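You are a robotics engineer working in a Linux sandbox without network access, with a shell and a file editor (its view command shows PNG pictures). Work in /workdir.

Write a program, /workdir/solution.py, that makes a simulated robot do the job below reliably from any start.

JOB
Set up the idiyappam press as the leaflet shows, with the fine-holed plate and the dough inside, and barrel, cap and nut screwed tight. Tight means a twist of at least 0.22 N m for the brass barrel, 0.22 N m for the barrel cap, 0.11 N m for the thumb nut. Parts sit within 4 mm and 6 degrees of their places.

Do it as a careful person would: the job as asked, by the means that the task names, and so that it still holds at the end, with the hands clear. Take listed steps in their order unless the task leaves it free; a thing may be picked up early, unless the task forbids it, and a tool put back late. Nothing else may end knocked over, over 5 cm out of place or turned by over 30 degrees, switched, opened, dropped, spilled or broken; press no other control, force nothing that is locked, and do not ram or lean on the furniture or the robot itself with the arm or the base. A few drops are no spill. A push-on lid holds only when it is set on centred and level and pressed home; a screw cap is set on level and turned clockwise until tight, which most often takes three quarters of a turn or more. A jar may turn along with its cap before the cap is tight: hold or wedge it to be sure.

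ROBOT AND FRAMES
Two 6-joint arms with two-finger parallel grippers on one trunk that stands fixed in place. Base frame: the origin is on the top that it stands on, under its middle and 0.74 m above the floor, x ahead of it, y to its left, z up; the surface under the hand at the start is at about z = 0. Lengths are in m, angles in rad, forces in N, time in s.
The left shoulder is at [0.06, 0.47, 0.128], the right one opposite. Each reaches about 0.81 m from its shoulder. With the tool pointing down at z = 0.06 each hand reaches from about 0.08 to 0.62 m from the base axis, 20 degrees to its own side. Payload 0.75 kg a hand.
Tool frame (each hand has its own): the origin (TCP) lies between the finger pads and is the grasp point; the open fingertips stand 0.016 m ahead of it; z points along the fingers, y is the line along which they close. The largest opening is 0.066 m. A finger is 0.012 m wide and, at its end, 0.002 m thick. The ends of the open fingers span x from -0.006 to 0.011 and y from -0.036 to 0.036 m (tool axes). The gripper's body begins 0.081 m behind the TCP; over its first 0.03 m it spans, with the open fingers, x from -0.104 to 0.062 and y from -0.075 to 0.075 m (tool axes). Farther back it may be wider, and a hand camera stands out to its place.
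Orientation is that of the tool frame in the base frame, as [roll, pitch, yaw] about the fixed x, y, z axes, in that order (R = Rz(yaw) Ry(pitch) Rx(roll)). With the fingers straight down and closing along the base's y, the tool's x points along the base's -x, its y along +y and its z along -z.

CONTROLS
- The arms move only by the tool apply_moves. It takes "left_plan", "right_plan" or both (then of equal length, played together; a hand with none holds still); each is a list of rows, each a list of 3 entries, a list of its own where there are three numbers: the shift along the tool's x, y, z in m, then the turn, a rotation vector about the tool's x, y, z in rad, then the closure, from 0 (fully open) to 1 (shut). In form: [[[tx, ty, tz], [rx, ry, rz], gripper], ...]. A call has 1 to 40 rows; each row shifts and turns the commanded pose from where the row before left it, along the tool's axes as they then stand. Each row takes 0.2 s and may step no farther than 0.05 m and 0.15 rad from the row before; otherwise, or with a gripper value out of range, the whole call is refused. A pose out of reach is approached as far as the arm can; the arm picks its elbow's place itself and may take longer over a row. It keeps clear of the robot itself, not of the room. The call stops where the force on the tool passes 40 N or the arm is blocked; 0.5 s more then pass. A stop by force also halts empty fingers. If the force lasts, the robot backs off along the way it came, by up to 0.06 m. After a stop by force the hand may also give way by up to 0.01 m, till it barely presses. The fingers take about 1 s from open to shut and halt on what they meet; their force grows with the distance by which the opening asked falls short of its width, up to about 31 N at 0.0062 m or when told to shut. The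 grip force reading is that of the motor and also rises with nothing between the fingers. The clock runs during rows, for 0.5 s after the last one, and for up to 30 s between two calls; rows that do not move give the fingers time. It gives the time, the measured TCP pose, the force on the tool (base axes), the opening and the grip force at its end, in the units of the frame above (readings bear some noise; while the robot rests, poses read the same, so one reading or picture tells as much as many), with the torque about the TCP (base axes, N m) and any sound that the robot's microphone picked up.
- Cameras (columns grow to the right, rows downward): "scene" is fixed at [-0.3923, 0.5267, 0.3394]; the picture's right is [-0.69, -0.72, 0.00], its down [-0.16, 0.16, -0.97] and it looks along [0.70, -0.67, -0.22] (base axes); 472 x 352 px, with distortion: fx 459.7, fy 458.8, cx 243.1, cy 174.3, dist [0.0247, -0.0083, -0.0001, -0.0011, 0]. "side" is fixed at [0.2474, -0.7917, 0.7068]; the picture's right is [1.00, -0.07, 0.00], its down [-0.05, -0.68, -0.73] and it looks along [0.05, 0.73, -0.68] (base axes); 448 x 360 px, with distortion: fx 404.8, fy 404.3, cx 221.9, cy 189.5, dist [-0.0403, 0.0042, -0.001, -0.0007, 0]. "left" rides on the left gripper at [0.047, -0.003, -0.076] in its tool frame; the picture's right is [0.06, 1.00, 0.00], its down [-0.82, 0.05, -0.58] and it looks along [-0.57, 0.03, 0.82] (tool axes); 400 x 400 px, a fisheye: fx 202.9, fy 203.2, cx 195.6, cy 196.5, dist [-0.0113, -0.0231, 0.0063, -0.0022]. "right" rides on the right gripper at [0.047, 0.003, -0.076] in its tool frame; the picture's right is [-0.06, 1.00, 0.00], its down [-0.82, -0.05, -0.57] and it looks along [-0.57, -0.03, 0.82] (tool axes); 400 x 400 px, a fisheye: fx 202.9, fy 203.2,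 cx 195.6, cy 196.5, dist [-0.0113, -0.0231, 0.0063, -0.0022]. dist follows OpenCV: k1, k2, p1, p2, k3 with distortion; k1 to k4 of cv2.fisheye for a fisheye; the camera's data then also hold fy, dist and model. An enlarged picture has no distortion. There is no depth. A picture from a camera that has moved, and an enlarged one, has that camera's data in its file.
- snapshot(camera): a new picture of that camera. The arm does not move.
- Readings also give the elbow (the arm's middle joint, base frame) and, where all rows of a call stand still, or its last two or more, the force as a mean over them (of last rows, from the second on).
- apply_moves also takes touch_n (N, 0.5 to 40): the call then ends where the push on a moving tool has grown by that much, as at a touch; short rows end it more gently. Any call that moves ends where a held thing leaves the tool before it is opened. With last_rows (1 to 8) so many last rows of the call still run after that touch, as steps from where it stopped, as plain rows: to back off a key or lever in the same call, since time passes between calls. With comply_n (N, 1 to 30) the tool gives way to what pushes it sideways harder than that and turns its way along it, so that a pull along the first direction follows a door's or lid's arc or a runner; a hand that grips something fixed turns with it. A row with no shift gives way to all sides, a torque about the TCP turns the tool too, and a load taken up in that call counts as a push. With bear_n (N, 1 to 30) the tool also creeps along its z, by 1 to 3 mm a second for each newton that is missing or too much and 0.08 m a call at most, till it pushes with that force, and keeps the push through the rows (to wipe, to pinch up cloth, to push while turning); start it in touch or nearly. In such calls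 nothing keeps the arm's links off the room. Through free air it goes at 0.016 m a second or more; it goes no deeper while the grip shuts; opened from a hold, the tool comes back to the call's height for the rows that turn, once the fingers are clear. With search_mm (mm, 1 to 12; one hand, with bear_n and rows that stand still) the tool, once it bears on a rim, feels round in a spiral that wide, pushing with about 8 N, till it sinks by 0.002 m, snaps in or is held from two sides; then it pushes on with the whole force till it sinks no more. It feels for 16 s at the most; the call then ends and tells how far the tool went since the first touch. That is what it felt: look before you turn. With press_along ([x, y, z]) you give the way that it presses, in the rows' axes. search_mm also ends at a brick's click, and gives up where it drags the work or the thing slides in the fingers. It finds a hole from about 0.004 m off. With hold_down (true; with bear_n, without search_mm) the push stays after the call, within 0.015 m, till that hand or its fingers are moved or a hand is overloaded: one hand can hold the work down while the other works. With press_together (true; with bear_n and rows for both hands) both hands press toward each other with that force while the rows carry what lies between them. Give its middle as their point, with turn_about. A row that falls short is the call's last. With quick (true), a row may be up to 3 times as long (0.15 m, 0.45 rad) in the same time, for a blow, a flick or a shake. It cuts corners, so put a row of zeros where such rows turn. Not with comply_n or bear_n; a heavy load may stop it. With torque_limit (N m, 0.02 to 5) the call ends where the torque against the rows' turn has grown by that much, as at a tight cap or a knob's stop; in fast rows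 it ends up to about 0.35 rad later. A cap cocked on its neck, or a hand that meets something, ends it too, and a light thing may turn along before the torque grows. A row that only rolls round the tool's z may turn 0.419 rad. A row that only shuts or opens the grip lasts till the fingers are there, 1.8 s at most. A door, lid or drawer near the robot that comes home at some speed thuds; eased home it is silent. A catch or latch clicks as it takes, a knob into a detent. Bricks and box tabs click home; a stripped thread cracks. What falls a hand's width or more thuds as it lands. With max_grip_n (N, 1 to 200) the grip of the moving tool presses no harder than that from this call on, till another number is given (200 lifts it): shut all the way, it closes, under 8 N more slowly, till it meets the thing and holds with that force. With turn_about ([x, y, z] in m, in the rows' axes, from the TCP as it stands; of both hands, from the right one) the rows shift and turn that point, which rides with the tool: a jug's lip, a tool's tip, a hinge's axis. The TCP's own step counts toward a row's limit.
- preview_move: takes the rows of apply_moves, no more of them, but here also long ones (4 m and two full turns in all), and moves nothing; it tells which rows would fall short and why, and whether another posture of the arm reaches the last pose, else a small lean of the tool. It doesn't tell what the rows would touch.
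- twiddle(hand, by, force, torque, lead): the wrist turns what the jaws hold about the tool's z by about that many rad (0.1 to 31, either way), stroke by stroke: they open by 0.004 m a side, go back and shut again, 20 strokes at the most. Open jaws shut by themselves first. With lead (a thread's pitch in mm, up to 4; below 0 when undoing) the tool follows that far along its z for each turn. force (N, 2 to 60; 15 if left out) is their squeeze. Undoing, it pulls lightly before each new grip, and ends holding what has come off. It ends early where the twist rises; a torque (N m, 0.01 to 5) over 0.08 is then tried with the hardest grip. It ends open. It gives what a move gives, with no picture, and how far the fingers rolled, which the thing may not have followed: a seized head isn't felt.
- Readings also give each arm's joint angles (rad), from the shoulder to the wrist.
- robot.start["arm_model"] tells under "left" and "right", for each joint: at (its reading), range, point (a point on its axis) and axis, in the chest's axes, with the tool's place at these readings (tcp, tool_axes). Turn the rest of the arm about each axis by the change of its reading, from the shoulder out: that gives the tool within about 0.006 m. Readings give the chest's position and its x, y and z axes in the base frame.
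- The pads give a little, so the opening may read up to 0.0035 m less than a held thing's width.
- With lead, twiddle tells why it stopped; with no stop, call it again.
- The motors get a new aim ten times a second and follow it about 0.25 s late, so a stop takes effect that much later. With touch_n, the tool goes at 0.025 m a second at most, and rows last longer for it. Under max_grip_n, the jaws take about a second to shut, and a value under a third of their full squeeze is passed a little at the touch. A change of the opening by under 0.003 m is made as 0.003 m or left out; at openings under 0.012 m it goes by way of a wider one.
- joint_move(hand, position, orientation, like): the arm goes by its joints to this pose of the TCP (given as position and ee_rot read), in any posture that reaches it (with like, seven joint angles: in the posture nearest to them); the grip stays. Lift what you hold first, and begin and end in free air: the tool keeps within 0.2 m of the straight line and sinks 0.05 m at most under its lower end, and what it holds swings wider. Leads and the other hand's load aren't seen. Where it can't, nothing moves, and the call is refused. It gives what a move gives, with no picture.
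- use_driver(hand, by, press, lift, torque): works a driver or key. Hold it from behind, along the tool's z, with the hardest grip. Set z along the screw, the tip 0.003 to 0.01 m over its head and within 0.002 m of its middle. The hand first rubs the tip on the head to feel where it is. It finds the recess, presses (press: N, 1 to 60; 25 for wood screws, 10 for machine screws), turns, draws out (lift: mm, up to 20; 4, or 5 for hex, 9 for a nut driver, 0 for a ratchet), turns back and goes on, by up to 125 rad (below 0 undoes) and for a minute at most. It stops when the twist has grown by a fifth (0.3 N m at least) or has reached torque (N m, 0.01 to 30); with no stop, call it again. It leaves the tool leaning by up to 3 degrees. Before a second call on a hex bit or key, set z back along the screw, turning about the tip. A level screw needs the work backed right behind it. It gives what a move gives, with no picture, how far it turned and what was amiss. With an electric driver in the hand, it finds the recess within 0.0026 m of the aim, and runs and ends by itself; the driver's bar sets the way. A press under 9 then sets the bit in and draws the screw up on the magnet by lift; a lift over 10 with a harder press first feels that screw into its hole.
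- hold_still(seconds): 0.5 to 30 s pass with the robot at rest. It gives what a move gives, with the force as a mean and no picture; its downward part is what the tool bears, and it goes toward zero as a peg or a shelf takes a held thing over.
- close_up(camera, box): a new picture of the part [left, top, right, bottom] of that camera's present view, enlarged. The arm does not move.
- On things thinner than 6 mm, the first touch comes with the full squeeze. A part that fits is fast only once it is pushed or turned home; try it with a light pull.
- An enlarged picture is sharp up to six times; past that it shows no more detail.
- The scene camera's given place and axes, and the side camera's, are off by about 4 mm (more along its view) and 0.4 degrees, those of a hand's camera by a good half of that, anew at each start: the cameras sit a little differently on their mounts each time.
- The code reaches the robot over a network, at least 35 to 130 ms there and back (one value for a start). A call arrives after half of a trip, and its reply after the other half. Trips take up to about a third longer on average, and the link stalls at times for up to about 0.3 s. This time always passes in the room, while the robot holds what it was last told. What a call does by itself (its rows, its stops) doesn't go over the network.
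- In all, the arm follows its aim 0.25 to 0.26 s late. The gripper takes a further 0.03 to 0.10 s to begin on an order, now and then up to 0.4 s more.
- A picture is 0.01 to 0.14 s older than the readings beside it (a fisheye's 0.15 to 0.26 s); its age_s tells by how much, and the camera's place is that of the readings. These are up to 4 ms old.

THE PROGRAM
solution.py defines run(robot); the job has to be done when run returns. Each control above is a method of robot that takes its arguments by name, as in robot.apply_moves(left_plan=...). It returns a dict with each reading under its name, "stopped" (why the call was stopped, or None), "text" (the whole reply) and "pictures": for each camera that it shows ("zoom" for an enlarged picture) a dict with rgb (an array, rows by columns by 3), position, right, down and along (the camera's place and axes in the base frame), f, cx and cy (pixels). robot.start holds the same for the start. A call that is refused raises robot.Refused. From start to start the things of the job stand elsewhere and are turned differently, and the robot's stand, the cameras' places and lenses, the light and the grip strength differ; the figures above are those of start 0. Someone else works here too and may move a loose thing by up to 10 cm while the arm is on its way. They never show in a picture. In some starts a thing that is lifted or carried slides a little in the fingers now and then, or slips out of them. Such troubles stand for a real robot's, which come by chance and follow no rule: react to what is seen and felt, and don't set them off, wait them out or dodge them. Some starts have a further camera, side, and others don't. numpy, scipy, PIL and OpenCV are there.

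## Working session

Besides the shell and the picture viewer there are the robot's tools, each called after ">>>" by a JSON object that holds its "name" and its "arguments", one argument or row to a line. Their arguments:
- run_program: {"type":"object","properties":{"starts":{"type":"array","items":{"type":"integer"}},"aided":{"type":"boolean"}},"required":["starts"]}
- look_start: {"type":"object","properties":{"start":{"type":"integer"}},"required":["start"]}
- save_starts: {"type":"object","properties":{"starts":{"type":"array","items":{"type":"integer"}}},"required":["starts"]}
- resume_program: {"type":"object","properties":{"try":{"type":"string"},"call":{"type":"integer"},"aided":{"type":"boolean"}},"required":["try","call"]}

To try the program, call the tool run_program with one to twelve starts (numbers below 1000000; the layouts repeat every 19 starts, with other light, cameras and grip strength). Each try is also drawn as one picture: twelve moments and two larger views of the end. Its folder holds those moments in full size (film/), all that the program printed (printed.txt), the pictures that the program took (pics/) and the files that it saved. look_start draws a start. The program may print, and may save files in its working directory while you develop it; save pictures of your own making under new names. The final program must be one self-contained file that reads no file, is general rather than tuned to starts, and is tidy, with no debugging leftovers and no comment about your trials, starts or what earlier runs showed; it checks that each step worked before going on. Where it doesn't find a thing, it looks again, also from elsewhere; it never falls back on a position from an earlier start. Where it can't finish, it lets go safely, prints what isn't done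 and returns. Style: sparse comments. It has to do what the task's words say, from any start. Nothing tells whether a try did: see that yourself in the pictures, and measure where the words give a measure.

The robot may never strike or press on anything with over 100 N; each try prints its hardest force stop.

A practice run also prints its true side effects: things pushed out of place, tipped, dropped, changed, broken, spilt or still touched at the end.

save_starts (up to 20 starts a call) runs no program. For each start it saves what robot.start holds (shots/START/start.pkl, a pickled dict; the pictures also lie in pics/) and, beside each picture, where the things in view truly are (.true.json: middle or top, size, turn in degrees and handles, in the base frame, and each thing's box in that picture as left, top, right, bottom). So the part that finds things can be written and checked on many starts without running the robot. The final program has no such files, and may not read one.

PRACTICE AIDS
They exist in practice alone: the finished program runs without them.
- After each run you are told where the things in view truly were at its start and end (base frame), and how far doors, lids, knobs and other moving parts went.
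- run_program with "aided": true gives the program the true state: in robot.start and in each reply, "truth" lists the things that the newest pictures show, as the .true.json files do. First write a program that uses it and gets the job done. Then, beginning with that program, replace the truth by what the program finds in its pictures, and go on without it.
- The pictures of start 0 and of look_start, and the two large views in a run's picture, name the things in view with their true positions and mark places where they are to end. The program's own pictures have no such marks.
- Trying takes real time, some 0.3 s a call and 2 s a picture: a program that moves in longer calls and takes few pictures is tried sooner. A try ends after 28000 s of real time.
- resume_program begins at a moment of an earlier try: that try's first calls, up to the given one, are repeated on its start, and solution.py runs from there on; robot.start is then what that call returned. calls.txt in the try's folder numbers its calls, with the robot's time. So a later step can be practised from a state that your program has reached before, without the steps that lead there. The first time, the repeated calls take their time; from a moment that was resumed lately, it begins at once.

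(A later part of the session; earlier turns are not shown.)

>>> {"name": "run_program", "arguments": {
  "starts": [248,249,250,251,252,253,254,255,256,257,258,259]
}}

```text
start 248: the program ran to its end; ended at 1138 s after 710 calls; force stops 0; side effects: none; picture: runs/105_start248/film.png
truly, at the start (base frame, m): press stand middle [0.233, 0.105, 0.036], turned -73.0 degrees; fine-holed plate middle [0.404, 0.346, 0.026], turned -96.0 degrees; dough roll middle [0.285, 0.378, 0.027], turned -96.0 degrees; brass plunger middle [0.461, 0.099, 0.053], turned -152.0 degrees; cross handle middle [0.54, -0.328, 0.008], turned 70.0 degrees; brass barrel middle [0.514, 0.313, 0.029], turned 51.0 degrees; barrel cap middle [0.239, -0.411, 0.012], turned -152.0 degrees; thumb nut middle [0.289, -0.076, 0.01], turned 165.0 degrees; slotted plate middle [0.396, 0.266, 0.026], turned -66.0 degrees; leaflet middle [0.625, -0.017, 0.133], turned -95.0 degrees; plate rest middle [0.404, 0.346, 0.011], turned -96.0 degrees; steel saucer middle [0.285, 0.378, 0.006], turned -96.0 degrees; star plate middle [0.412, 0.426, 0.026], turned -96.0 degrees
truly, at the end (base frame, m): press stand middle [0.233, 0.105, 0.036], turned -73.0 degrees; fine-holed plate middle [0.233, 0.105, 0.072], turned -58.0 degrees; dough roll middle [0.233, 0.105, 0.098], turned -127.0 degrees; brass plunger middle [0.233, 0.106, 0.173], turned 105.0 degrees; cross handle middle [0.233, 0.106, 0.207], turned 106.0 degrees; brass barrel middle [0.233, 0.105, 0.1], turned -139.0 degrees; barrel cap middle [0.233, 0.105, 0.14], turned 25.0 degrees; thumb nut middle [0.233, 0.106, 0.224], turned -53.0 degrees; star plate middle [0.412, 0.426, 0.026], turned -96.0 degrees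; steel saucer middle [0.285, 0.378, 0.006], turned -96.0 degrees; plate rest middle [0.404, 0.346, 0.011], turned -96.0 degrees; slotted plate middle [0.396, 0.266, 0.026], turned -66.0 degrees
Trouble: the handle is not where it was.
The press is set up.

start 249: the program ran to its end; ended at 1012 s after 659 calls; force stops 0; side effects: none; picture: runs/105_start249/film.png
truly, at the start (base frame, m): press stand middle [0.267, -0.09, 0.036], turned -107.0 degrees; fine-holed plate middle [0.407, 0.162, 0.026], turned -88.0 degrees; dough roll middle [0.198, 0.242, 0.027], turned -80.0 degrees; brass plunger middle [0.287, -0.439, 0.053], turned -50.0 degrees; cross handle middle [0.397, -0.256, 0.008], turned 31.0 degrees; brass barrel middle [0.212, 0.076, 0.029], turned -26.0 degrees; barrel cap middle [0.275, -0.251, 0.012], turned 115.0 degrees; thumb nut middle [0.464, -0.418, 0.01], turned 174.0 degrees; slotted plate middle [0.41, 0.082, 0.026], turned -58.0 degrees; plate rest middle [0.407, 0.162, 0.011], turned -88.0 degrees; star plate middle [0.405, 0.242, 0.026], turned -88.0 degrees; leaflet middle [0.607, -0.139, 0.133], turned -91.0 degrees; steel saucer middle [0.198, 0.242, 0.006], turned -80.0 degrees
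truly, at the end (base frame, m): press stand middle [0.267, -0.091, 0.036], turned -107.0 degrees; fine-holed plate middle [0.267, -0.09, 0.072], turned -90.0 degrees; dough roll middle [0.267, -0.09, 0.098], turned 36.0 degrees; brass plunger middle [0.267, -0.091, 0.173], turned 163.0 degrees; cross handle middle [0.267, -0.091, 0.207], turned -108.0 degrees; brass barrel middle [0.267, -0.091, 0.1], turned 137.0 degrees; barrel cap middle [0.267, -0.091, 0.14], turned 11.0 degrees; thumb nut middle [0.267, -0.091, 0.224], turned -54.0 degrees; star plate middle [0.405, 0.241, 0.026], turned -88.0 degrees; steel saucer middle [0.198, 0.242, 0.006], turned -80.0 degrees; steel canister middle [0.64, 0.47, 0.068], turned -76.0 degrees; plate rest middle [0.407, 0.162, 0.011], turned -88.0 degrees
The press is set up.

start 250: the program ran to its end; ended at 1219 s after 757 calls; force stops 0; side effects: none; picture: runs/105_start250/film.png
truly, at the start (base frame, m): press stand middle [0.181, 0.004, 0.036], turned 160.0 degrees; fine-holed plate middle [0.308, 0.287, 0.026], turned -88.0 degrees; dough roll middle [0.16, 0.316, 0.027], turned -105.0 degrees; brass plunger middle [0.048, -0.143, 0.053], turned 7.0 degrees; cross handle middle [0.183, -0.25, 0.008], turned 179.0 degrees; brass barrel middle [0.361, 0.04, 0.029], turned -74.0 degrees; barrel cap middle [0.454, -0.296, 0.012], turned 75.0 degrees; thumb nut middle [0.128, -0.158, 0.01], turned -92.0 degrees; leaflet middle [0.563, 0.057, 0.133], turned -90.0 degrees; slotted plate middle [0.31, 0.207, 0.026], turned -58.0 degrees; plate rest middle [0.308, 0.287, 0.011], turned -88.0 degrees; star plate middle [0.305, 0.367, 0.026], turned -88.0 degrees; steel saucer middle [0.16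, 0.316, 0.006], turned -105.0 degrees
truly, at the end (base frame, m): press stand middle [0.191, 0.015, 0.036], turned 159.0 degrees; fine-holed plate middle [0.191, 0.016, 0.072], turned 45.0 degrees; dough roll middle [0.193, 0.015, 0.098], turned -47.0 degrees; brass plunger middle [0.191, 0.015, 0.173], turned 100.0 degrees; cross handle middle [0.191, 0.015, 0.207], turned 99.0 degrees; brass barrel middle [0.191, 0.015, 0.1], turned 137.0 degrees; barrel cap middle [0.191, 0.015, 0.14], turned -32.0 degrees; thumb nut middle [0.191, 0.015, 0.224], turned 22.0 degrees; star plate middle [0.305, 0.367, 0.026], turned -88.0 degrees; plate rest middle [0.308, 0.287, 0.011], turned -88.0 degrees; steel saucer middle [0.16, 0.316, 0.006], turned -105.0 degrees; steel canister middle [0.59, 0.62, 0.068], turned -76.0 degrees; slotted plate middle [0.31, 0.207, 0.026], turned -58.0 degrees
Trouble: the cap is not where it was.
The press is set up.

start 251: the program ran to its end; ended at 1138 s after 702 calls; force stops 0; side effects: none; picture: runs/105_start251/film.png
truly, at the start (base frame, m): press stand middle [0.234, 0.031, 0.036], turned 131.0 degrees; fine-holed plate middle [0.366, 0.3, 0.026], turned -93.0 degrees; dough roll middle [0.247, 0.365, 0.027], turned -91.0 degrees; brass plunger middle [0.121, -0.147, 0.053], turned 55.0 degrees; cross handle middle [0.186, -0.241, 0.008], turned -150.0 degrees; brass barrel middle [0.073, 0.209, 0.04], turned -71.0 degrees; barrel cap middle [0.366, -0.195, 0.012], turned 124.0 degrees; thumb nut middle [0.085, -0.069, 0.01], turned 110.0 degrees; slotted plate middle [0.361, 0.22, 0.026], turned -63.0 degrees; leaflet middle [0.546, -0.04, 0.133], turned -94.0 degrees; plate rest middle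 [0.366, 0.3, 0.011], turned -93.0 degrees; star plate middle [0.37, 0.38, 0.026], turned -93.0 degrees; steel saucer middle [0.247, 0.365, 0.006], turned -91.0 degrees
truly, at the end (base frame, m): press stand middle [0.234, 0.031, 0.036], turned 131.0 degrees; fine-holed plate middle [0.234, 0.031, 0.072], turned -30.0 degrees; dough roll middle [0.236, 0.03, 0.098], turned -45.0 degrees; brass plunger middle [0.234, 0.031, 0.173], turned 161.0 degrees; cross handle middle [0.234, 0.031, 0.207], turned 72.0 degrees; brass barrel middle [0.234, 0.031, 0.1], turned 169.0 degrees; barrel cap middle [0.234, 0.031, 0.14], turned -153.0 degrees; thumb nut middle [0.234, 0.031, 0.224], turned -114.0 degrees; star plate middle [0.37, 0.38, 0.026], turned -93.0 degrees; steel saucer middle [0.246, 0.365, 0.006], turned -91.0 degrees; plate rest middle [0.366, 0.3, 0.011], turned -93.0 degrees; steel canister middle [0.59, 0.62, 0.068], turned -76.0 degrees; slotted plate middle [0.361, 0.22, 0.026], turned -63.0 degrees
Trouble: the cap is not where it was.
The press is set up.

start 252: the program ran to its end; ended at 1099 s after 711 calls; force stops 0; side effects: none; picture: runs/105_start252/film.png
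truly, at the start (base frame, m): press stand middle [0.188, 0.008, 0.036], turned 114.0 degrees; fine-holed plate middle [0.35, 0.253, 0.026], turned -92.0 degrees; dough roll middle [0.074, 0.281, 0.027], turned -120.0 degrees; brass plunger middle [0.206, -0.243, 0.053], turned -116.0 degrees; cross handle middle [0.338, -0.206, 0.008], turned 82.0 degrees; brass barrel middle [0.228, 0.213, 0.029], turned 169.0 degrees; barrel cap middle [0.123, -0.202, 0.012], turned -44.0 degrees; thumb nut middle [0.355, -0.057, 0.01], turned 155.0 degrees; slotted plate middle [0.347, 0.173, 0.026], turned -62.0 degrees; leaflet middle [0.523, -0.032, 0.133], turned -96.0 degrees; plate rest middle [0.35, 0.253, 0.011], turned -92.0 degrees; star plate middle [0.353, 0.333, 0.026], turned -92.0 degrees; steel saucer middle [0.074, 0.281, 0.006], turned -120.0 degrees
truly, at the end (base frame, m): press stand middle [0.215, 0.028, 0.036], turned 116.0 degrees; fine-holed plate middle [0.215, 0.029, 0.072], turned -15.0 degrees; dough roll middle [0.215, 0.029, 0.098], turned -79.0 degrees; brass plunger middle [0.215, 0.028, 0.172], turned 177.0 degrees; cross handle middle [0.215, 0.028, 0.206], turned 177.0 degrees; brass barrel middle [0.215, 0.028, 0.1], turned -126.0 degrees; barrel cap middle [0.215, 0.028, 0.14], turned 122.0 degrees; thumb nut middle [0.215, 0.028, 0.223], turned -106.0 degrees; star plate middle [0.353, 0.333, 0.026], turned -92.0 degrees; plate rest middle [0.35, 0.253, 0.011], turned -92.0 degrees; steel saucer middle [0.074, 0.281, 0.006], turned -120.0 degrees; slotted plate middle [0.347, 0.173, 0.026], turned -62.0 degrees
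The press is set up.

start 253: the program ran to its end; ended at 1017 s after 683 calls; force stops 0; side effects: none; picture: runs/105_start253/film.png
truly, at the start (base frame, m): press stand middle [0.223, -0.086, 0.036], turned 87.0 degrees; fine-holed plate middle [0.299, 0.144, 0.026], turned -90.0 degrees; dough roll middle [0.075, 0.196, 0.027], turned -117.0 degrees; brass plunger middle [0.138, -0.225, 0.053], turned -68.0 degrees; cross handle middle [0.363, -0.087, 0.008], turned 94.0 degrees; brass barrel middle [0.149, 0.047, 0.029], turned -1.0 degrees; barrel cap middle [0.195, -0.331, 0.012], turned -96.0 degrees; thumb nut middle [0.384, -0.345, 0.01], turned -144.0 degrees; slotted plate middle [0.298, 0.064, 0.026], turned -60.0 degrees; plate rest middle [0.299, 0.144, 0.011], turned -90.0 degrees; leaflet middle [0.541, -0.122, 0.133], turned -85.0 degrees; star plate middle [0.299, 0.224, 0.026], turned -90.0 degrees; steel saucer middle [0.075, 0.196, 0.006], turned -117.0 degrees
truly, at the end (base frame, m): press stand middle [0.223, -0.086, 0.036], turned 87.0 degrees; fine-holed plate middle [0.223, -0.086, 0.072], turned 105.0 degrees; dough roll middle [0.225, -0.087, 0.098], turned -51.0 degrees; brass plunger middle [0.224, -0.086, 0.173], turned 146.0 degrees; cross handle middle [0.223, -0.086, 0.207], turned -34.0 degrees; brass barrel middle [0.223, -0.086, 0.1], turned -120.0 degrees; barrel cap middle [0.223, -0.086, 0.14], turned 12.0 degrees; thumb nut middle [0.224, -0.086, 0.224], turned -30.0 degrees; steel canister middle [0.59, 0.47, 0.068], turned -76.0 degrees; star plate middle [0.299, 0.224, 0.026], turned -90.0 degrees; plate rest middle [0.299, 0.144, 0.011], turned -90.0 degrees; steel saucer middle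 [0.075, 0.196, 0.006], turned -117.0 degrees
The press is set up.

start 254: the program ran to its end; ended at 1054 s after 682 calls; force stops 0; side effects: none; picture: runs/105_start254/film.png
truly, at the start (base frame, m): press stand middle [0.16, -0.055, 0.036], turned -97.0 degrees; fine-holed plate middle [0.319, 0.229, 0.026], turned -90.0 degrees; dough roll middle [0.175, 0.282, 0.027], turned -60.0 degrees; brass plunger middle [0.226, -0.235, 0.053], turned -1.0 degrees; cross handle middle [0.315, -0.368, 0.008], turned -18.0 degrees; brass barrel middle [0.166, 0.106, 0.029], turned 108.0 degrees; barrel cap middle [0.12, -0.225, 0.012], turned -154.0 degrees; thumb nut middle [0.301, 0.024, 0.01], turned -8.0 degrees; steel canister middle [0.59, 0.52, 0.068], turned -76.0 degrees; star plate middle [0.32, 0.309, 0.026], turned -90.0 degrees; plate rest middle [0.319, 0.229, 0.011], turned -90.0 degrees; steel saucer middle [0.175, 0.282, 0.006], turned -60.0 degrees; leaflet middle [0.53, -0.175, 0.133], turned -95.0 degrees; slotted plate middle [0.319, 0.149, 0.026], turned -60.0 degrees
truly, at the end (base frame, m): press stand middle [0.188, -0.063, 0.036], turned -96.0 degrees; fine-holed plate middle [0.188, -0.063, 0.072], turned 16.0 degrees; dough roll middle [0.189, -0.063, 0.098], turned 52.0 degrees; brass plunger middle [0.187, -0.063, 0.173], turned -9.0 degrees; cross handle middle [0.187, -0.063, 0.207], turned 84.0 degrees; brass barrel middle [0.188, -0.063, 0.1], turned -132.0 degrees; barrel cap middle [0.188, -0.063, 0.14], turned -117.0 degrees; thumb nut middle [0.187, -0.063, 0.224], turned -160.0 degrees; star plate middle [0.32, 0.309, 0.026], turned -90.0 degrees; steel canister middle [0.59, 0.52, 0.068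], turned -76.0 degrees; steel saucer middle [0.175, 0.282, 0.006], turned -60.0 degrees; plate rest middle [0.319, 0.229, 0.011], turned -90.0 degrees; slotted plate middle [0.319, 0.149, 0.026], turned -60.0 degrees; leaflet middle [0.53, -0.175, 0.133], turned -95.0 degrees
The press is set up.

start 255: the program ran to its end; ended at 1067 s after 704 calls; force stops 0; side effects: none; picture: runs/105_start255/film.png
truly, at the start (base frame, m): press stand middle [0.276, 0.011, 0.036], turned -102.0 degrees; fine-holed plate middle [0.406, 0.279, 0.026], turned -93.0 degrees; dough roll middle [0.265, 0.39, 0.027], turned -75.0 degrees; brass plunger middle [0.425, -0.114, 0.053], turned -34.0 degrees; cross handle middle [0.212, -0.331, 0.008], turned -32.0 degrees; brass barrel middle [0.162, 0.207, 0.029], turned 140.0 degrees; barrel cap middle [0.221, -0.139, 0.012], turned -87.0 degrees; thumb nut middle [0.361, -0.242, 0.01], turned 86.0 degrees; slotted plate middle [0.401, 0.199, 0.026], turned -63.0 degrees; plate rest middle [0.406, 0.279, 0.011], turned -93.0 degrees; leaflet middle [0.615, 0.096, 0.133], turned -94.0 degrees; star plate middle [0.41, 0.359, 0.026], turned -93.0 degrees; steel saucer middle [0.265, 0.39, 0.006], turned -75.0 degrees
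truly, at the end (base frame, m): press stand middle [0.262, 0.034, 0.036], turned -104.0 degrees; fine-holed plate middle [0.262, 0.033, 0.072], turned 45.0 degrees; dough roll middle [0.263, 0.032, 0.098], turned -16.0 degrees; brass plunger middle [0.262, 0.034, 0.173], turned 46.0 degrees; cross handle middle [0.262, 0.035, 0.207], turned -45.0 degrees; brass barrel middle [0.262, 0.034, 0.1], turned -115.0 degrees; barrel cap middle [0.262, 0.034, 0.14], turned 50.0 degrees; thumb nut middle [0.262, 0.034, 0.224], turned 20.0 degrees; steel saucer middle [0.265, 0.39, 0.006], turned -75.0 degrees; star plate middle [0.41, 0.359, 0.026], turned -93.0 degrees; plate rest middle [0.406, 0.279, 0.011], turned -93.0 degrees; slotted plate middle [0.401, 0.199, 0.026], turned -63.0 degrees; steel canister middle [0.69, 0.62, 0.068], turned -76.0 degrees
The press is set up.

start 256: the program ran to its end; ended at 1176 s after 762 calls; force stops 0; side effects: none; picture: runs/105_start256/film.png
truly, at the start (base frame, m): press stand middle [0.162, 0.047, 0.036], turned -76.0 degrees; fine-holed plate middle [0.409, 0.255, 0.026], turned -84.0 degrees; dough roll middle [0.287, 0.21, 0.027], turned -91.0 degrees; brass plunger middle [0.459, -0.371, 0.053], turned -97.0 degrees; cross handle middle [0.295, -0.099, 0.008], turned 2.0 degrees; brass barrel middle [0.341, -0.018, 0.029], turned -50.0 degrees; barrel cap middle [0.203, -0.221, 0.012], turned 19.0 degrees; thumb nut middle [0.349, -0.409, 0.01], turned -14.0 degrees; slotted plate middle [0.418, 0.176, 0.026], turned -54.0 degrees; steel saucer middle [0.287, 0.21, 0.006], turned -91.0 degrees; plate rest middle [0.409, 0.255, 0.011], turned -84.0 degrees; leaflet middle [0.596,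 -0.094, 0.133], turned -87.0 degrees; star plate middle [0.4, 0.335, 0.026], turned -84.0 degrees
truly, at the end (base frame, m): press stand middle [0.192, 0.066, 0.036], turned -75.0 degrees; fine-holed plate middle [0.193, 0.066, 0.072], turned -76.0 degrees; dough roll middle [0.19, 0.065, 0.098], turned -43.0 degrees; brass plunger middle [0.192, 0.065, 0.173], turned -134.0 degrees; cross handle middle [0.191, 0.065, 0.207], turned 45.0 degrees; brass barrel middle [0.192, 0.066, 0.1], turned 120.0 degrees; barrel cap middle [0.192, 0.066, 0.14], turned -109.0 degrees; thumb nut middle [0.192, 0.065, 0.224], turned -176.0 degrees; star plate middle [0.4, 0.335, 0.026], turned -84.0 degrees; plate rest middle [0.409, 0.255, 0.011], turned -84.0 degrees; steel saucer middle [0.287, 0.21, 0.006], turned -91.0 degrees; steel canister middle [0.64, 0.57, 0.068], turned -76.0 degrees; slotted plate middle [0.418, 0.176, 0.026], turned -54.0 degrees
Trouble: the right arm fell short (stopped in row 5 (right hand): the held thing left the tool; the commanded pose is now the measured one).
The press is set up.

start 257: the program ran to its end; ended at 994 s after 673 calls; force stops 0; side effects: none; picture: runs/105_start257/film.png
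truly, at the start (base frame, m): press stand middle [0.229, -0.105, 0.036], turned -178.0 degrees; fine-holed plate middle [0.279, 0.178, 0.026], turned -90.0 degrees; dough roll middle [0.059, 0.225, 0.027], turned -61.0 degrees; brass plunger middle [0.035, -0.298, 0.053], turned 178.0 degrees; cross handle middle [0.217, -0.359, 0.008], turned -175.0 degrees; brass barrel middle [0.11, 0.077, 0.029], turned -167.0 degrees; barrel cap middle [0.074, -0.127, 0.012], turned 30.0 degrees; thumb nut middle [0.262, -0.271, 0.01], turned 148.0 degrees; steel canister middle [0.54, 0.52, 0.068], turned -76.0 degrees; star plate middle [0.279, 0.258, 0.026], turned -90.0 degrees; plate rest middle [0.279, 0.178, 0.011], turned -90.0 degrees
truly, at the end (base frame, m): press stand middle [0.228, -0.106, 0.036], turned -178.0 degrees; fine-holed plate middle [0.229, -0.106, 0.072], turned -60.0 degrees; dough roll middle [0.23, -0.104, 0.098], turned 20.0 degrees; brass plunger middle [0.228, -0.106, 0.173], turned 61.0 degrees; cross handle middle [0.229, -0.106, 0.207], turned -117.0 degrees; brass barrel middle [0.228, -0.106, 0.1], turned -113.0 degrees; barrel cap middle [0.228, -0.106, 0.14], turned -104.0 degrees; thumb nut middle [0.228, -0.106, 0.224], turned -3.0 degrees; steel canister middle [0.54, 0.52, 0.068], turned -76.0 degrees; star plate middle [0.279, 0.258, 0.026], turned -90.0 degrees; plate rest middle [0.279, 0.178, 0.011], turned -90.0 degrees; steel saucer middle [0.059, 0.225, 0.006], turned -61.0 degrees
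The press is set up.

start 258: the program ran to its end; ended at 1155 s after 724 calls; force stops 0; side effects: none; picture: runs/105_start258/film.png
truly, at the start (base frame, m): press stand middle [0.2, 0.04, 0.036], turned -77.0 degrees; fine-holed plate middle [0.354, 0.24, 0.026], turned -94.0 degrees; dough roll middle [0.159, 0.341, 0.027], turned -84.0 degrees; brass plunger middle [0.143, -0.321, 0.053], turned -7.0 degrees; cross handle middle [0.334, -0.183, 0.008], turned -3.0 degrees; brass barrel middle [0.229, 0.203, 0.029], turned 162.0 degrees; barrel cap middle [0.153, -0.124, 0.012], turned 37.0 degrees; thumb nut middle [0.23, -0.131, 0.01], turned -14.0 degrees; slotted plate middle [0.348, 0.16, 0.026], turned -64.0 degrees; plate rest middle [0.354, 0.24, 0.011], turned -94.0 degrees; star plate middle [0.359, 0.32, 0.026], turned -94.0 degrees; leaflet middle [0.524, 0.072, 0.133], turned -84.0 degrees; steel saucer middle [0.159, 0.341, 0.006], turned -84.0 degrees
truly, at the end (base frame, m): press stand middle [0.2, 0.04, 0.036], turned -77.0 degrees; fine-holed plate middle [0.2, 0.04, 0.072], turned -75.0 degrees; dough roll middle [0.2, 0.042, 0.098], turned 20.0 degrees; brass plunger middle [0.2, 0.041, 0.173], turned -76.0 degrees; cross handle middle [0.2, 0.041, 0.206], turned 103.0 degrees; brass barrel middle [0.2, 0.04, 0.1], turned -129.0 degrees; barrel cap middle [0.2, 0.04, 0.14], turned -170.0 degrees; thumb nut middle [0.2, 0.041, 0.223], turned 70.0 degrees; star plate middle [0.359, 0.32, 0.026], turned -94.0 degrees; steel saucer middle [0.159, 0.341, 0.006], turned -84.0 degrees; plate rest middle [0.354, 0.24, 0.011], turned -94.0 degrees; steel canister middle [0.59, 0.62, 0.068], turned -76.0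 degrees; slotted plate middle [0.348, 0.16, 0.026], turned -64.0 degrees
Trouble: the nut is not where it was.
The press is set up.

start 259: the program ran to its end; ended at 1028 s after 682 calls; force stops 0; side effects: none; picture: runs/105_start259/film.png
truly, at the start (base frame, m): press stand middle [0.258, -0.102, 0.036], turned 91.0 degrees; fine-holed plate middle [0.327, 0.137, 0.026], turned -86.0 degrees; dough roll middle [0.081, 0.272, 0.027], turned -108.0 degrees; brass plunger middle [0.191, -0.254, 0.053], turned -81.0 degrees; cross handle middle [0.331, -0.227, 0.008], turned 175.0 degrees; brass barrel middle [0.181, 0.082, 0.029], turned 9.0 degrees; barrel cap middle [0.36, -0.338, 0.012], turned 41.0 degrees; thumb nut middle [0.098, -0.281, 0.01], turned -91.0 degrees; slotted plate middle [0.333, 0.058, 0.026], turned -56.0 degrees; plate rest middle [0.327, 0.137, 0.011], turned -86.0 degrees; star plate middle [0.321, 0.217, 0.026], turned -86.0 degrees; leaflet middle [0.534, -0.151, 0.133], turned -87.0 degrees; steel saucer middle [0.081, 0.272, 0.006], turned -108.0 degrees
truly, at the end (base frame, m): press stand middle [0.258, -0.102, 0.036], turned 91.0 degrees; fine-holed plate middle [0.258, -0.103, 0.072], turned -30.0 degrees; dough roll middle [0.259, -0.103, 0.098], turned 0.0 degrees; brass plunger middle [0.258, -0.101, 0.173], turned -151.0 degrees; cross handle middle [0.257, -0.101, 0.207], turned -149.0 degrees; brass barrel middle [0.258, -0.102, 0.1], turned -106.0 degrees; barrel cap middle [0.258, -0.102, 0.14], turned -139.0 degrees; thumb nut middle [0.258, -0.101, 0.224], turned -19.0 degrees; star plate middle [0.321, 0.217, 0.026], turned -86.0 degrees; steel saucer middle [0.081, 0.272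, 0.006], turned -108.0 degrees; plate rest middle [0.327, 0.137, 0.011], turned -86.0 degrees; leaflet middle [0.534, -0.151, 0.133], turned -87.0 degrees
Trouble: the handle is not where it was.
The press is set up.
```

View /workdir/runs/105_start256/film.png

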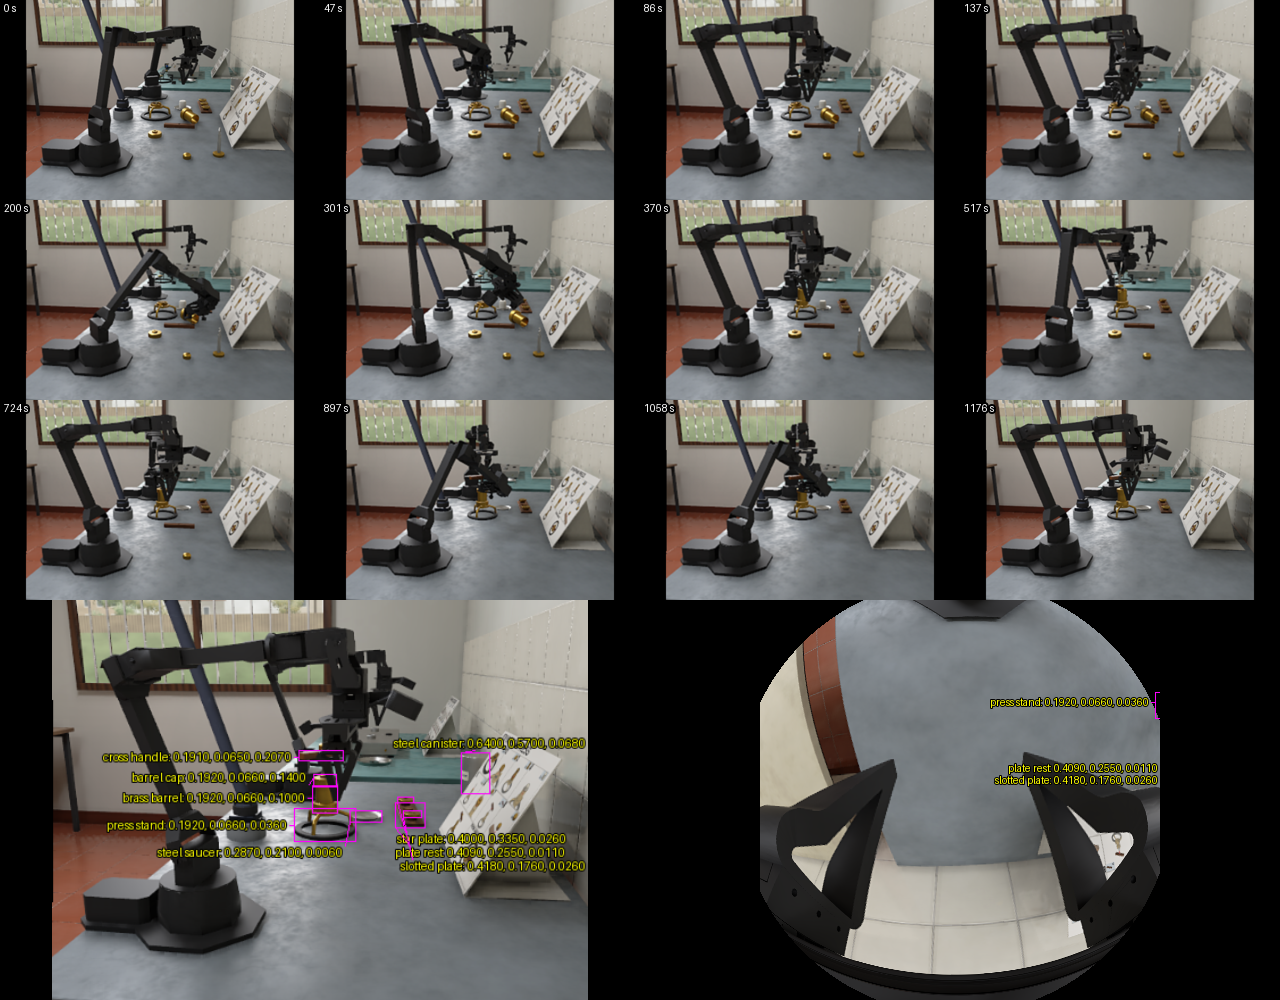

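```bash
cd /workdir && sed -n 1,400p src/h_cell.py
```

```text
# ---------------------------------------------------------------- the work place

SURVEY = [(0.38, 0.38, 0), (0.32, 0.12, 0), (0.19, 0.1, np.pi), (0.2, 0.3, np.pi)]
SECOND_SURVEY = [(0.17, 0.2, 0), (0.3, 0.56, 0), (0.42, 0.2, 0), (0.3, 0.2, np.pi), (0.1, 0.22, -2.4),
                 (0.26, 0.55, np.pi)]
MANY_HOLES = 20


class Cell:
    """The two arms and what is known of the things round them."""

    def __init__(self, robot):
        self.robot, self.kit = robot, Kit()
        self.arms = [Arm(robot, "left"), Arm(robot, "right")]
        self.arms[0].mate, self.arms[1].mate = self.arms[::-1]
        self.fitted, self.places, self.calibrated = [], {}, False

    def known(self, *without):
        return [thing for thing in self.kit.things if thing.T is not None and thing not in without]

    def hiders(self, *without):
        return [(thing.shape, thing.T) for thing in self.known(*without)]

    def room(self, arm, *without, alone=False):
        wall = 0.6 if self.kit.leaflet.T is None else self.kit.leaflet.T[0, 3] + 0.085
        return Room(arm, [] if alone else [arm.mate], self.known(arm.load, *without), wall)

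    def rooms(self, part):
        return [self.room(arm, part, alone=True) for arm in self.arms]

    def travel(self, arm, T):
        q = arm.reach(T, 0)
        if q is None:
            raise Trouble(f"the {arm.side} arm does not reach its place")
        arm.follow(self.room(arm).route(q), rest=2)

    def park(self, arm):
        T = pose((0.3, -0.5 * arm.sign, 0.25), DOWN)
        if norm(gap(T, arm.tool)[:3]) > 0.02:
            self.travel(arm, T)

    def survey(self, spots):
        views = []
        for arm in self.arms:
            self.park(arm.mate)
            for x, y, yaw in spots:
                with contextlib.suppress(Trouble):
                    self.travel(arm, pose((x, -y * arm.sign, 0.25), rot_z(-yaw * arm.sign) @ DOWN))
                    if arm.seen_mount is None:
                        calibrate_mount(arm)
                    views.append(arm.snapshot())
            if arm.seen_mount is None:
                raise Trouble(f"the {arm.side} camera does not show the fingertips")
        return views

    def viewpoints(self, arm, middle, distances):
        """Postures, clear of everything, from which the camera looks at a point. The other arm is parked first."""
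        self.park(arm.mate)
        room, postures = self.room(arm), []
        for tilt, turn, roll, distance in itertools.product((0, 0.35, 0.7), np.arange(-2, 3) * 0.6, around(8),
                                                            distances):
            R = rot_z(heading(middle - arm.shoulder) + turn) @ rot_y(np.pi - tilt) @ rot_z(roll)
            T = pose(middle, R) @ pose((-0.045, 0, -distance))
            q = arm.reach(T)
            if q is not None and T[0, 3] > 0.12 and room.gap(q, OPENING) > 0.033:
                postures.append(q)
        return postures

    def nearest_first(self, spot):
        return sorted(self.arms, key=lambda arm: norm(spot - arm.shoulder))

    def visit(self, arm, postures):
        """Goes to each of the postures that it can get to, and yields there."""
        for q in postures:
            with contextlib.suppress(Trouble):
                arm.follow(self.room(arm).route(q), rest=2)
                yield

    def face(self, middle):
        """Takes a hand's camera near a point; gives the arm."""
        for arm in self.nearest_first(middle):
            postures = sorted(self.viewpoints(arm, middle, (0.07, 0.1)), key=lambda q: norm(q - arm.q) + strain(q))
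            for _ in self.visit(arm, postures[:3]):
                return arm
        raise Trouble("no hand can go near for a close look")

    def view_from_sides(self, thing, spot):
        hiders, views, top = self.hiders(thing), [], np.r_[spot[:2], max(spot[2], 0.015)]
        for arm in self.nearest_first(spot):
            eyes = [(q, (arm.tool_at(q) @ arm.mount)[:3, 3]) for q in self.viewpoints(arm, spot, (0.1, 0.14, 0.2))]
            postures = [q for q, eye in eyes if all(shape.hit(T, eye, top - eye[None]) > 1 for shape, T in hiders)]
            for _ in self.visit(arm, most_unlike(postures, 4)):
                views.append(arm.close_up(spot[None], thing.shape.radius + 0.035))
            if len(views) > 2:
                break
        return views

    def sight_stand(self, arm, border):
        stand = self.kit.stand
        view = arm.close_up(apply(stand.T, stand.shape.points), border)
        fit = Fit([view], stand.shape, stand.T, ROUGHLY, blurs=WIDE)
        if fit.quality < 0.6:
            for _, T in candidates([view], stand, lambda spot: True, spread=ROUGHLY)[:1]:
                fit = Fit([view], stand.shape, matched(stand, T, stand.T), ROUGHLY, blurs=WIDE)
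        return (view, fit) if fit.quality > 0.5 else None

    def calibrate(self):
        """Learns the arms' joint offsets by looking at the stand from many postures; tells whether they agree."""
        stand, sights, misses = self.kit.stand, [], []
        for arm in self.arms[::-1]:
            pool = [q for q in self.viewpoints(arm, stand.centre(), (0.17, 0.22)) if arm.tool_at(q)[2, 3] > 0.16]
            for i, _ in enumerate(self.visit(arm, most_unlike(pool, 8))):
                sight = self.sight_stand(arm, 0.04 if i < 3 else 0.015)
                if sight:
                    sights.append(sight)
                    stand.T, misses = calibrate_joints(self.arms, sights, stand.T)
        counts = [sum(view.arm is arm and miss < 2 * MM for (view, _), miss in zip(sights, misses))
                  for arm in self.arms]
        return min(counts) >= 6

    def is_vacant(self, spot, *without):
        """Whether a patch of colour at the spot is neither on the leaflet nor on a thing already found."""
        if spot[0] < -0.05 or abs(spot[1]) > 0.66:
            return False
        if self.kit.leaflet.T is not None:
            x, y, _ = apply(inverse(self.kit.leaflet.T), spot)
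            if y > 0.1 or (abs(x) < 0.23 and y > -0.1):
                return False
        return all(other.shape.tree.query(apply(inverse(other.T), spot))[0] > 0.012
                   and norm(spot[:2] - other.centre()[:2]) > 0.02
                   for other in self.known(self.kit.leaflet, self.kit.saucer, *without))

    def find(self, views, thing):
        """Finds the thing on the table; of several likely poses, one that it had before is preferred."""
        found = candidates(views, thing, lambda spot: self.is_vacant(spot, thing), self.hiders(thing))
        likely, was = [T for score, T in found if score > thing.least_score], self.places.get(thing)
        unmoved = [T for T in likely if was is not None and apart(T, was) < 0.012 and T[:, 2] @ was[:, 2] > 0.9]
        thing.T = (unmoved + likely + [None])[0]
        return thing.T is not None

    def move_press(self, T):
        stand = self.kit.stand
        for part in self.fitted:
            part.T = T @ inverse(stand.T) @ part.T
        stand.T = T

    def find_press(self, views):
        stand, press = self.kit.stand, self.kit.press(self.fitted)
        found = [(score, T, view) for view in views
                 for score, T in candidates([view], press, lambda spot: self.is_vacant(spot, stand, *self.fitted))[:1]]
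        score, T, _ = max(found, key=lambda each: each[0], default=(0, None, None))
        if score > press.least_score:
            T = pose(T[:3, 3], rot_z(legs_heading([(view, S[:3, 3]) for _, S, view in found if apart(S, T) < 0.05])))
            self.move_press(T if stand.T is None else matched(stand, T, stand.T))
        return score > press.least_score

    def find_loose(self, views):
        """Finds the plates on their pegs, the things that rest on the table and the dough on its saucer."""
        kit = self.kit
        if kit.rest.T is not None or self.find(views, kit.rest):
            pegs = [kit.rest.T @ pose((x, 0, PEG_TOP)) for x in PEGS]
            seen = [Fit(views, kit.plate.shape, T, ON_TABLE, blurs=(3, 2, 1)).T for T in pegs]
            plates = [plate for plate in (*kit.spares, kit.plate) if plate not in self.fitted]
            for plate, T in zip(plates, [T for T in seen if match(views, kit.plate, T) > 0.45]):
                plate.T = T
        for thing in (kit.plate, kit.barrel, kit.cap, kit.plunger, kit.nut, kit.handle):
            if thing.T is None:
                self.find(views, thing)
        if kit.dough.T is None and self.find(views, kit.dish):
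            kit.saucer.T, kit.dough.T = kit.dish.T, shifted(kit.dish.T, SAUCER_FLOOR * UP)
        for thing in (kit.saucer, kit.dough):
            if thing.T is None:
                self.find(views, thing)

    def search(self, views, thing):
        """Looks from several sides at stray patches of the thing's colour, to find it however it lies."""
        may_lie_on = {"brass": (self.kit.rest, self.kit.saucer), "wood": [self.kit.saucer], "white": [self.kit.rest]}
        others, hiders, before = self.known(thing, *may_lie_on[thing.colour]), self.hiders(thing), thing.T
        for spot in Strays(views, thing.colour, others).likeliest_spots(3):
            thing.T = pose(spot * [1, 1, 0])
            views = self.view_from_sides(thing, spot)
            if not views:
                continue
            poses = Strays(views, thing.colour, others).poses(thing, spot)
            poses += [T for middle in (spot, *map(thing.centre, poses[:1])) for T in lying_at(thing, middle)]
            fits = sorted((Fit(views, thing.shape, T, ANYHOW, hiders, WIDE[1:]) for T in poses), key=merit)
            fits = [best_fit(views, thing.shape, fit.T, ANYHOW, hiders) for fit in fits[-4:]]
            for fit in sorted(fits, key=merit, reverse=True):
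                if fit.quality > 0.45 and apply(fit.T, thing.shape.points)[:, 2].min() > -0.008:
                    thing.T = fit.T
                    return True
        thing.T = before
        return False

    def tell_plates(self):
        """Tells the fine plate from the others by its many holes."""
        kit = self.kit
        for plate in [plate for plate in (kit.plate, *kit.spares) if plate.T is not None]:
            view = self.face(plate.centre()).close_up(apply(plate.T, plate.shape.points), 0.012)
            plate.T = best_fit([view], plate.shape, plate.T, NEAR_BY, self.hiders(plate)).T
            if hole_count(view, plate.T) >= MANY_HOLES:
                plate.T, kit.plate.T = kit.plate.T, plate.T
                return
        kit.plate.T = None

    def take_stock(self, doubted):
        """Looks the table over and finds everything anew, from further places too while something is missing."""
        kit, views = self.kit, []
        loose = [thing for thing in (*kit.parts, *kit.spares) if thing not in self.fitted]
        self.places = {thing: thing.T for thing in self.known(doubted)}
        for spots in (SURVEY, SECOND_SURVEY):
            views += self.survey(spots)
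            for thing in self.known(kit.stand, kit.leaflet, *self.fitted):
                thing.T = None
            if kit.leaflet.T is None:
                kit.leaflet.T = find_leaflet(views, kit.leaflet)
            found = self.find_press(views)
            if found and not self.calibrated:
                self.calibrated = self.calibrate()
                if not self.calibrated:
                    raise Trouble("the sights of the stand do not agree")
                for view in views:
                    view.place()
                kit.leaflet.T = find_leaflet(views, kit.leaflet)
            if found:
                self.find_loose(views)
                if all(thing.T is not None for thing in loose):
                    break
        if not found:
            raise Trouble("the stand is not to be seen")
        for thing in loose:
            if thing.T is None or thing is doubted:
                self.search(views, thing)
        if kit.plate in loose:
            self.tell_plates()
```

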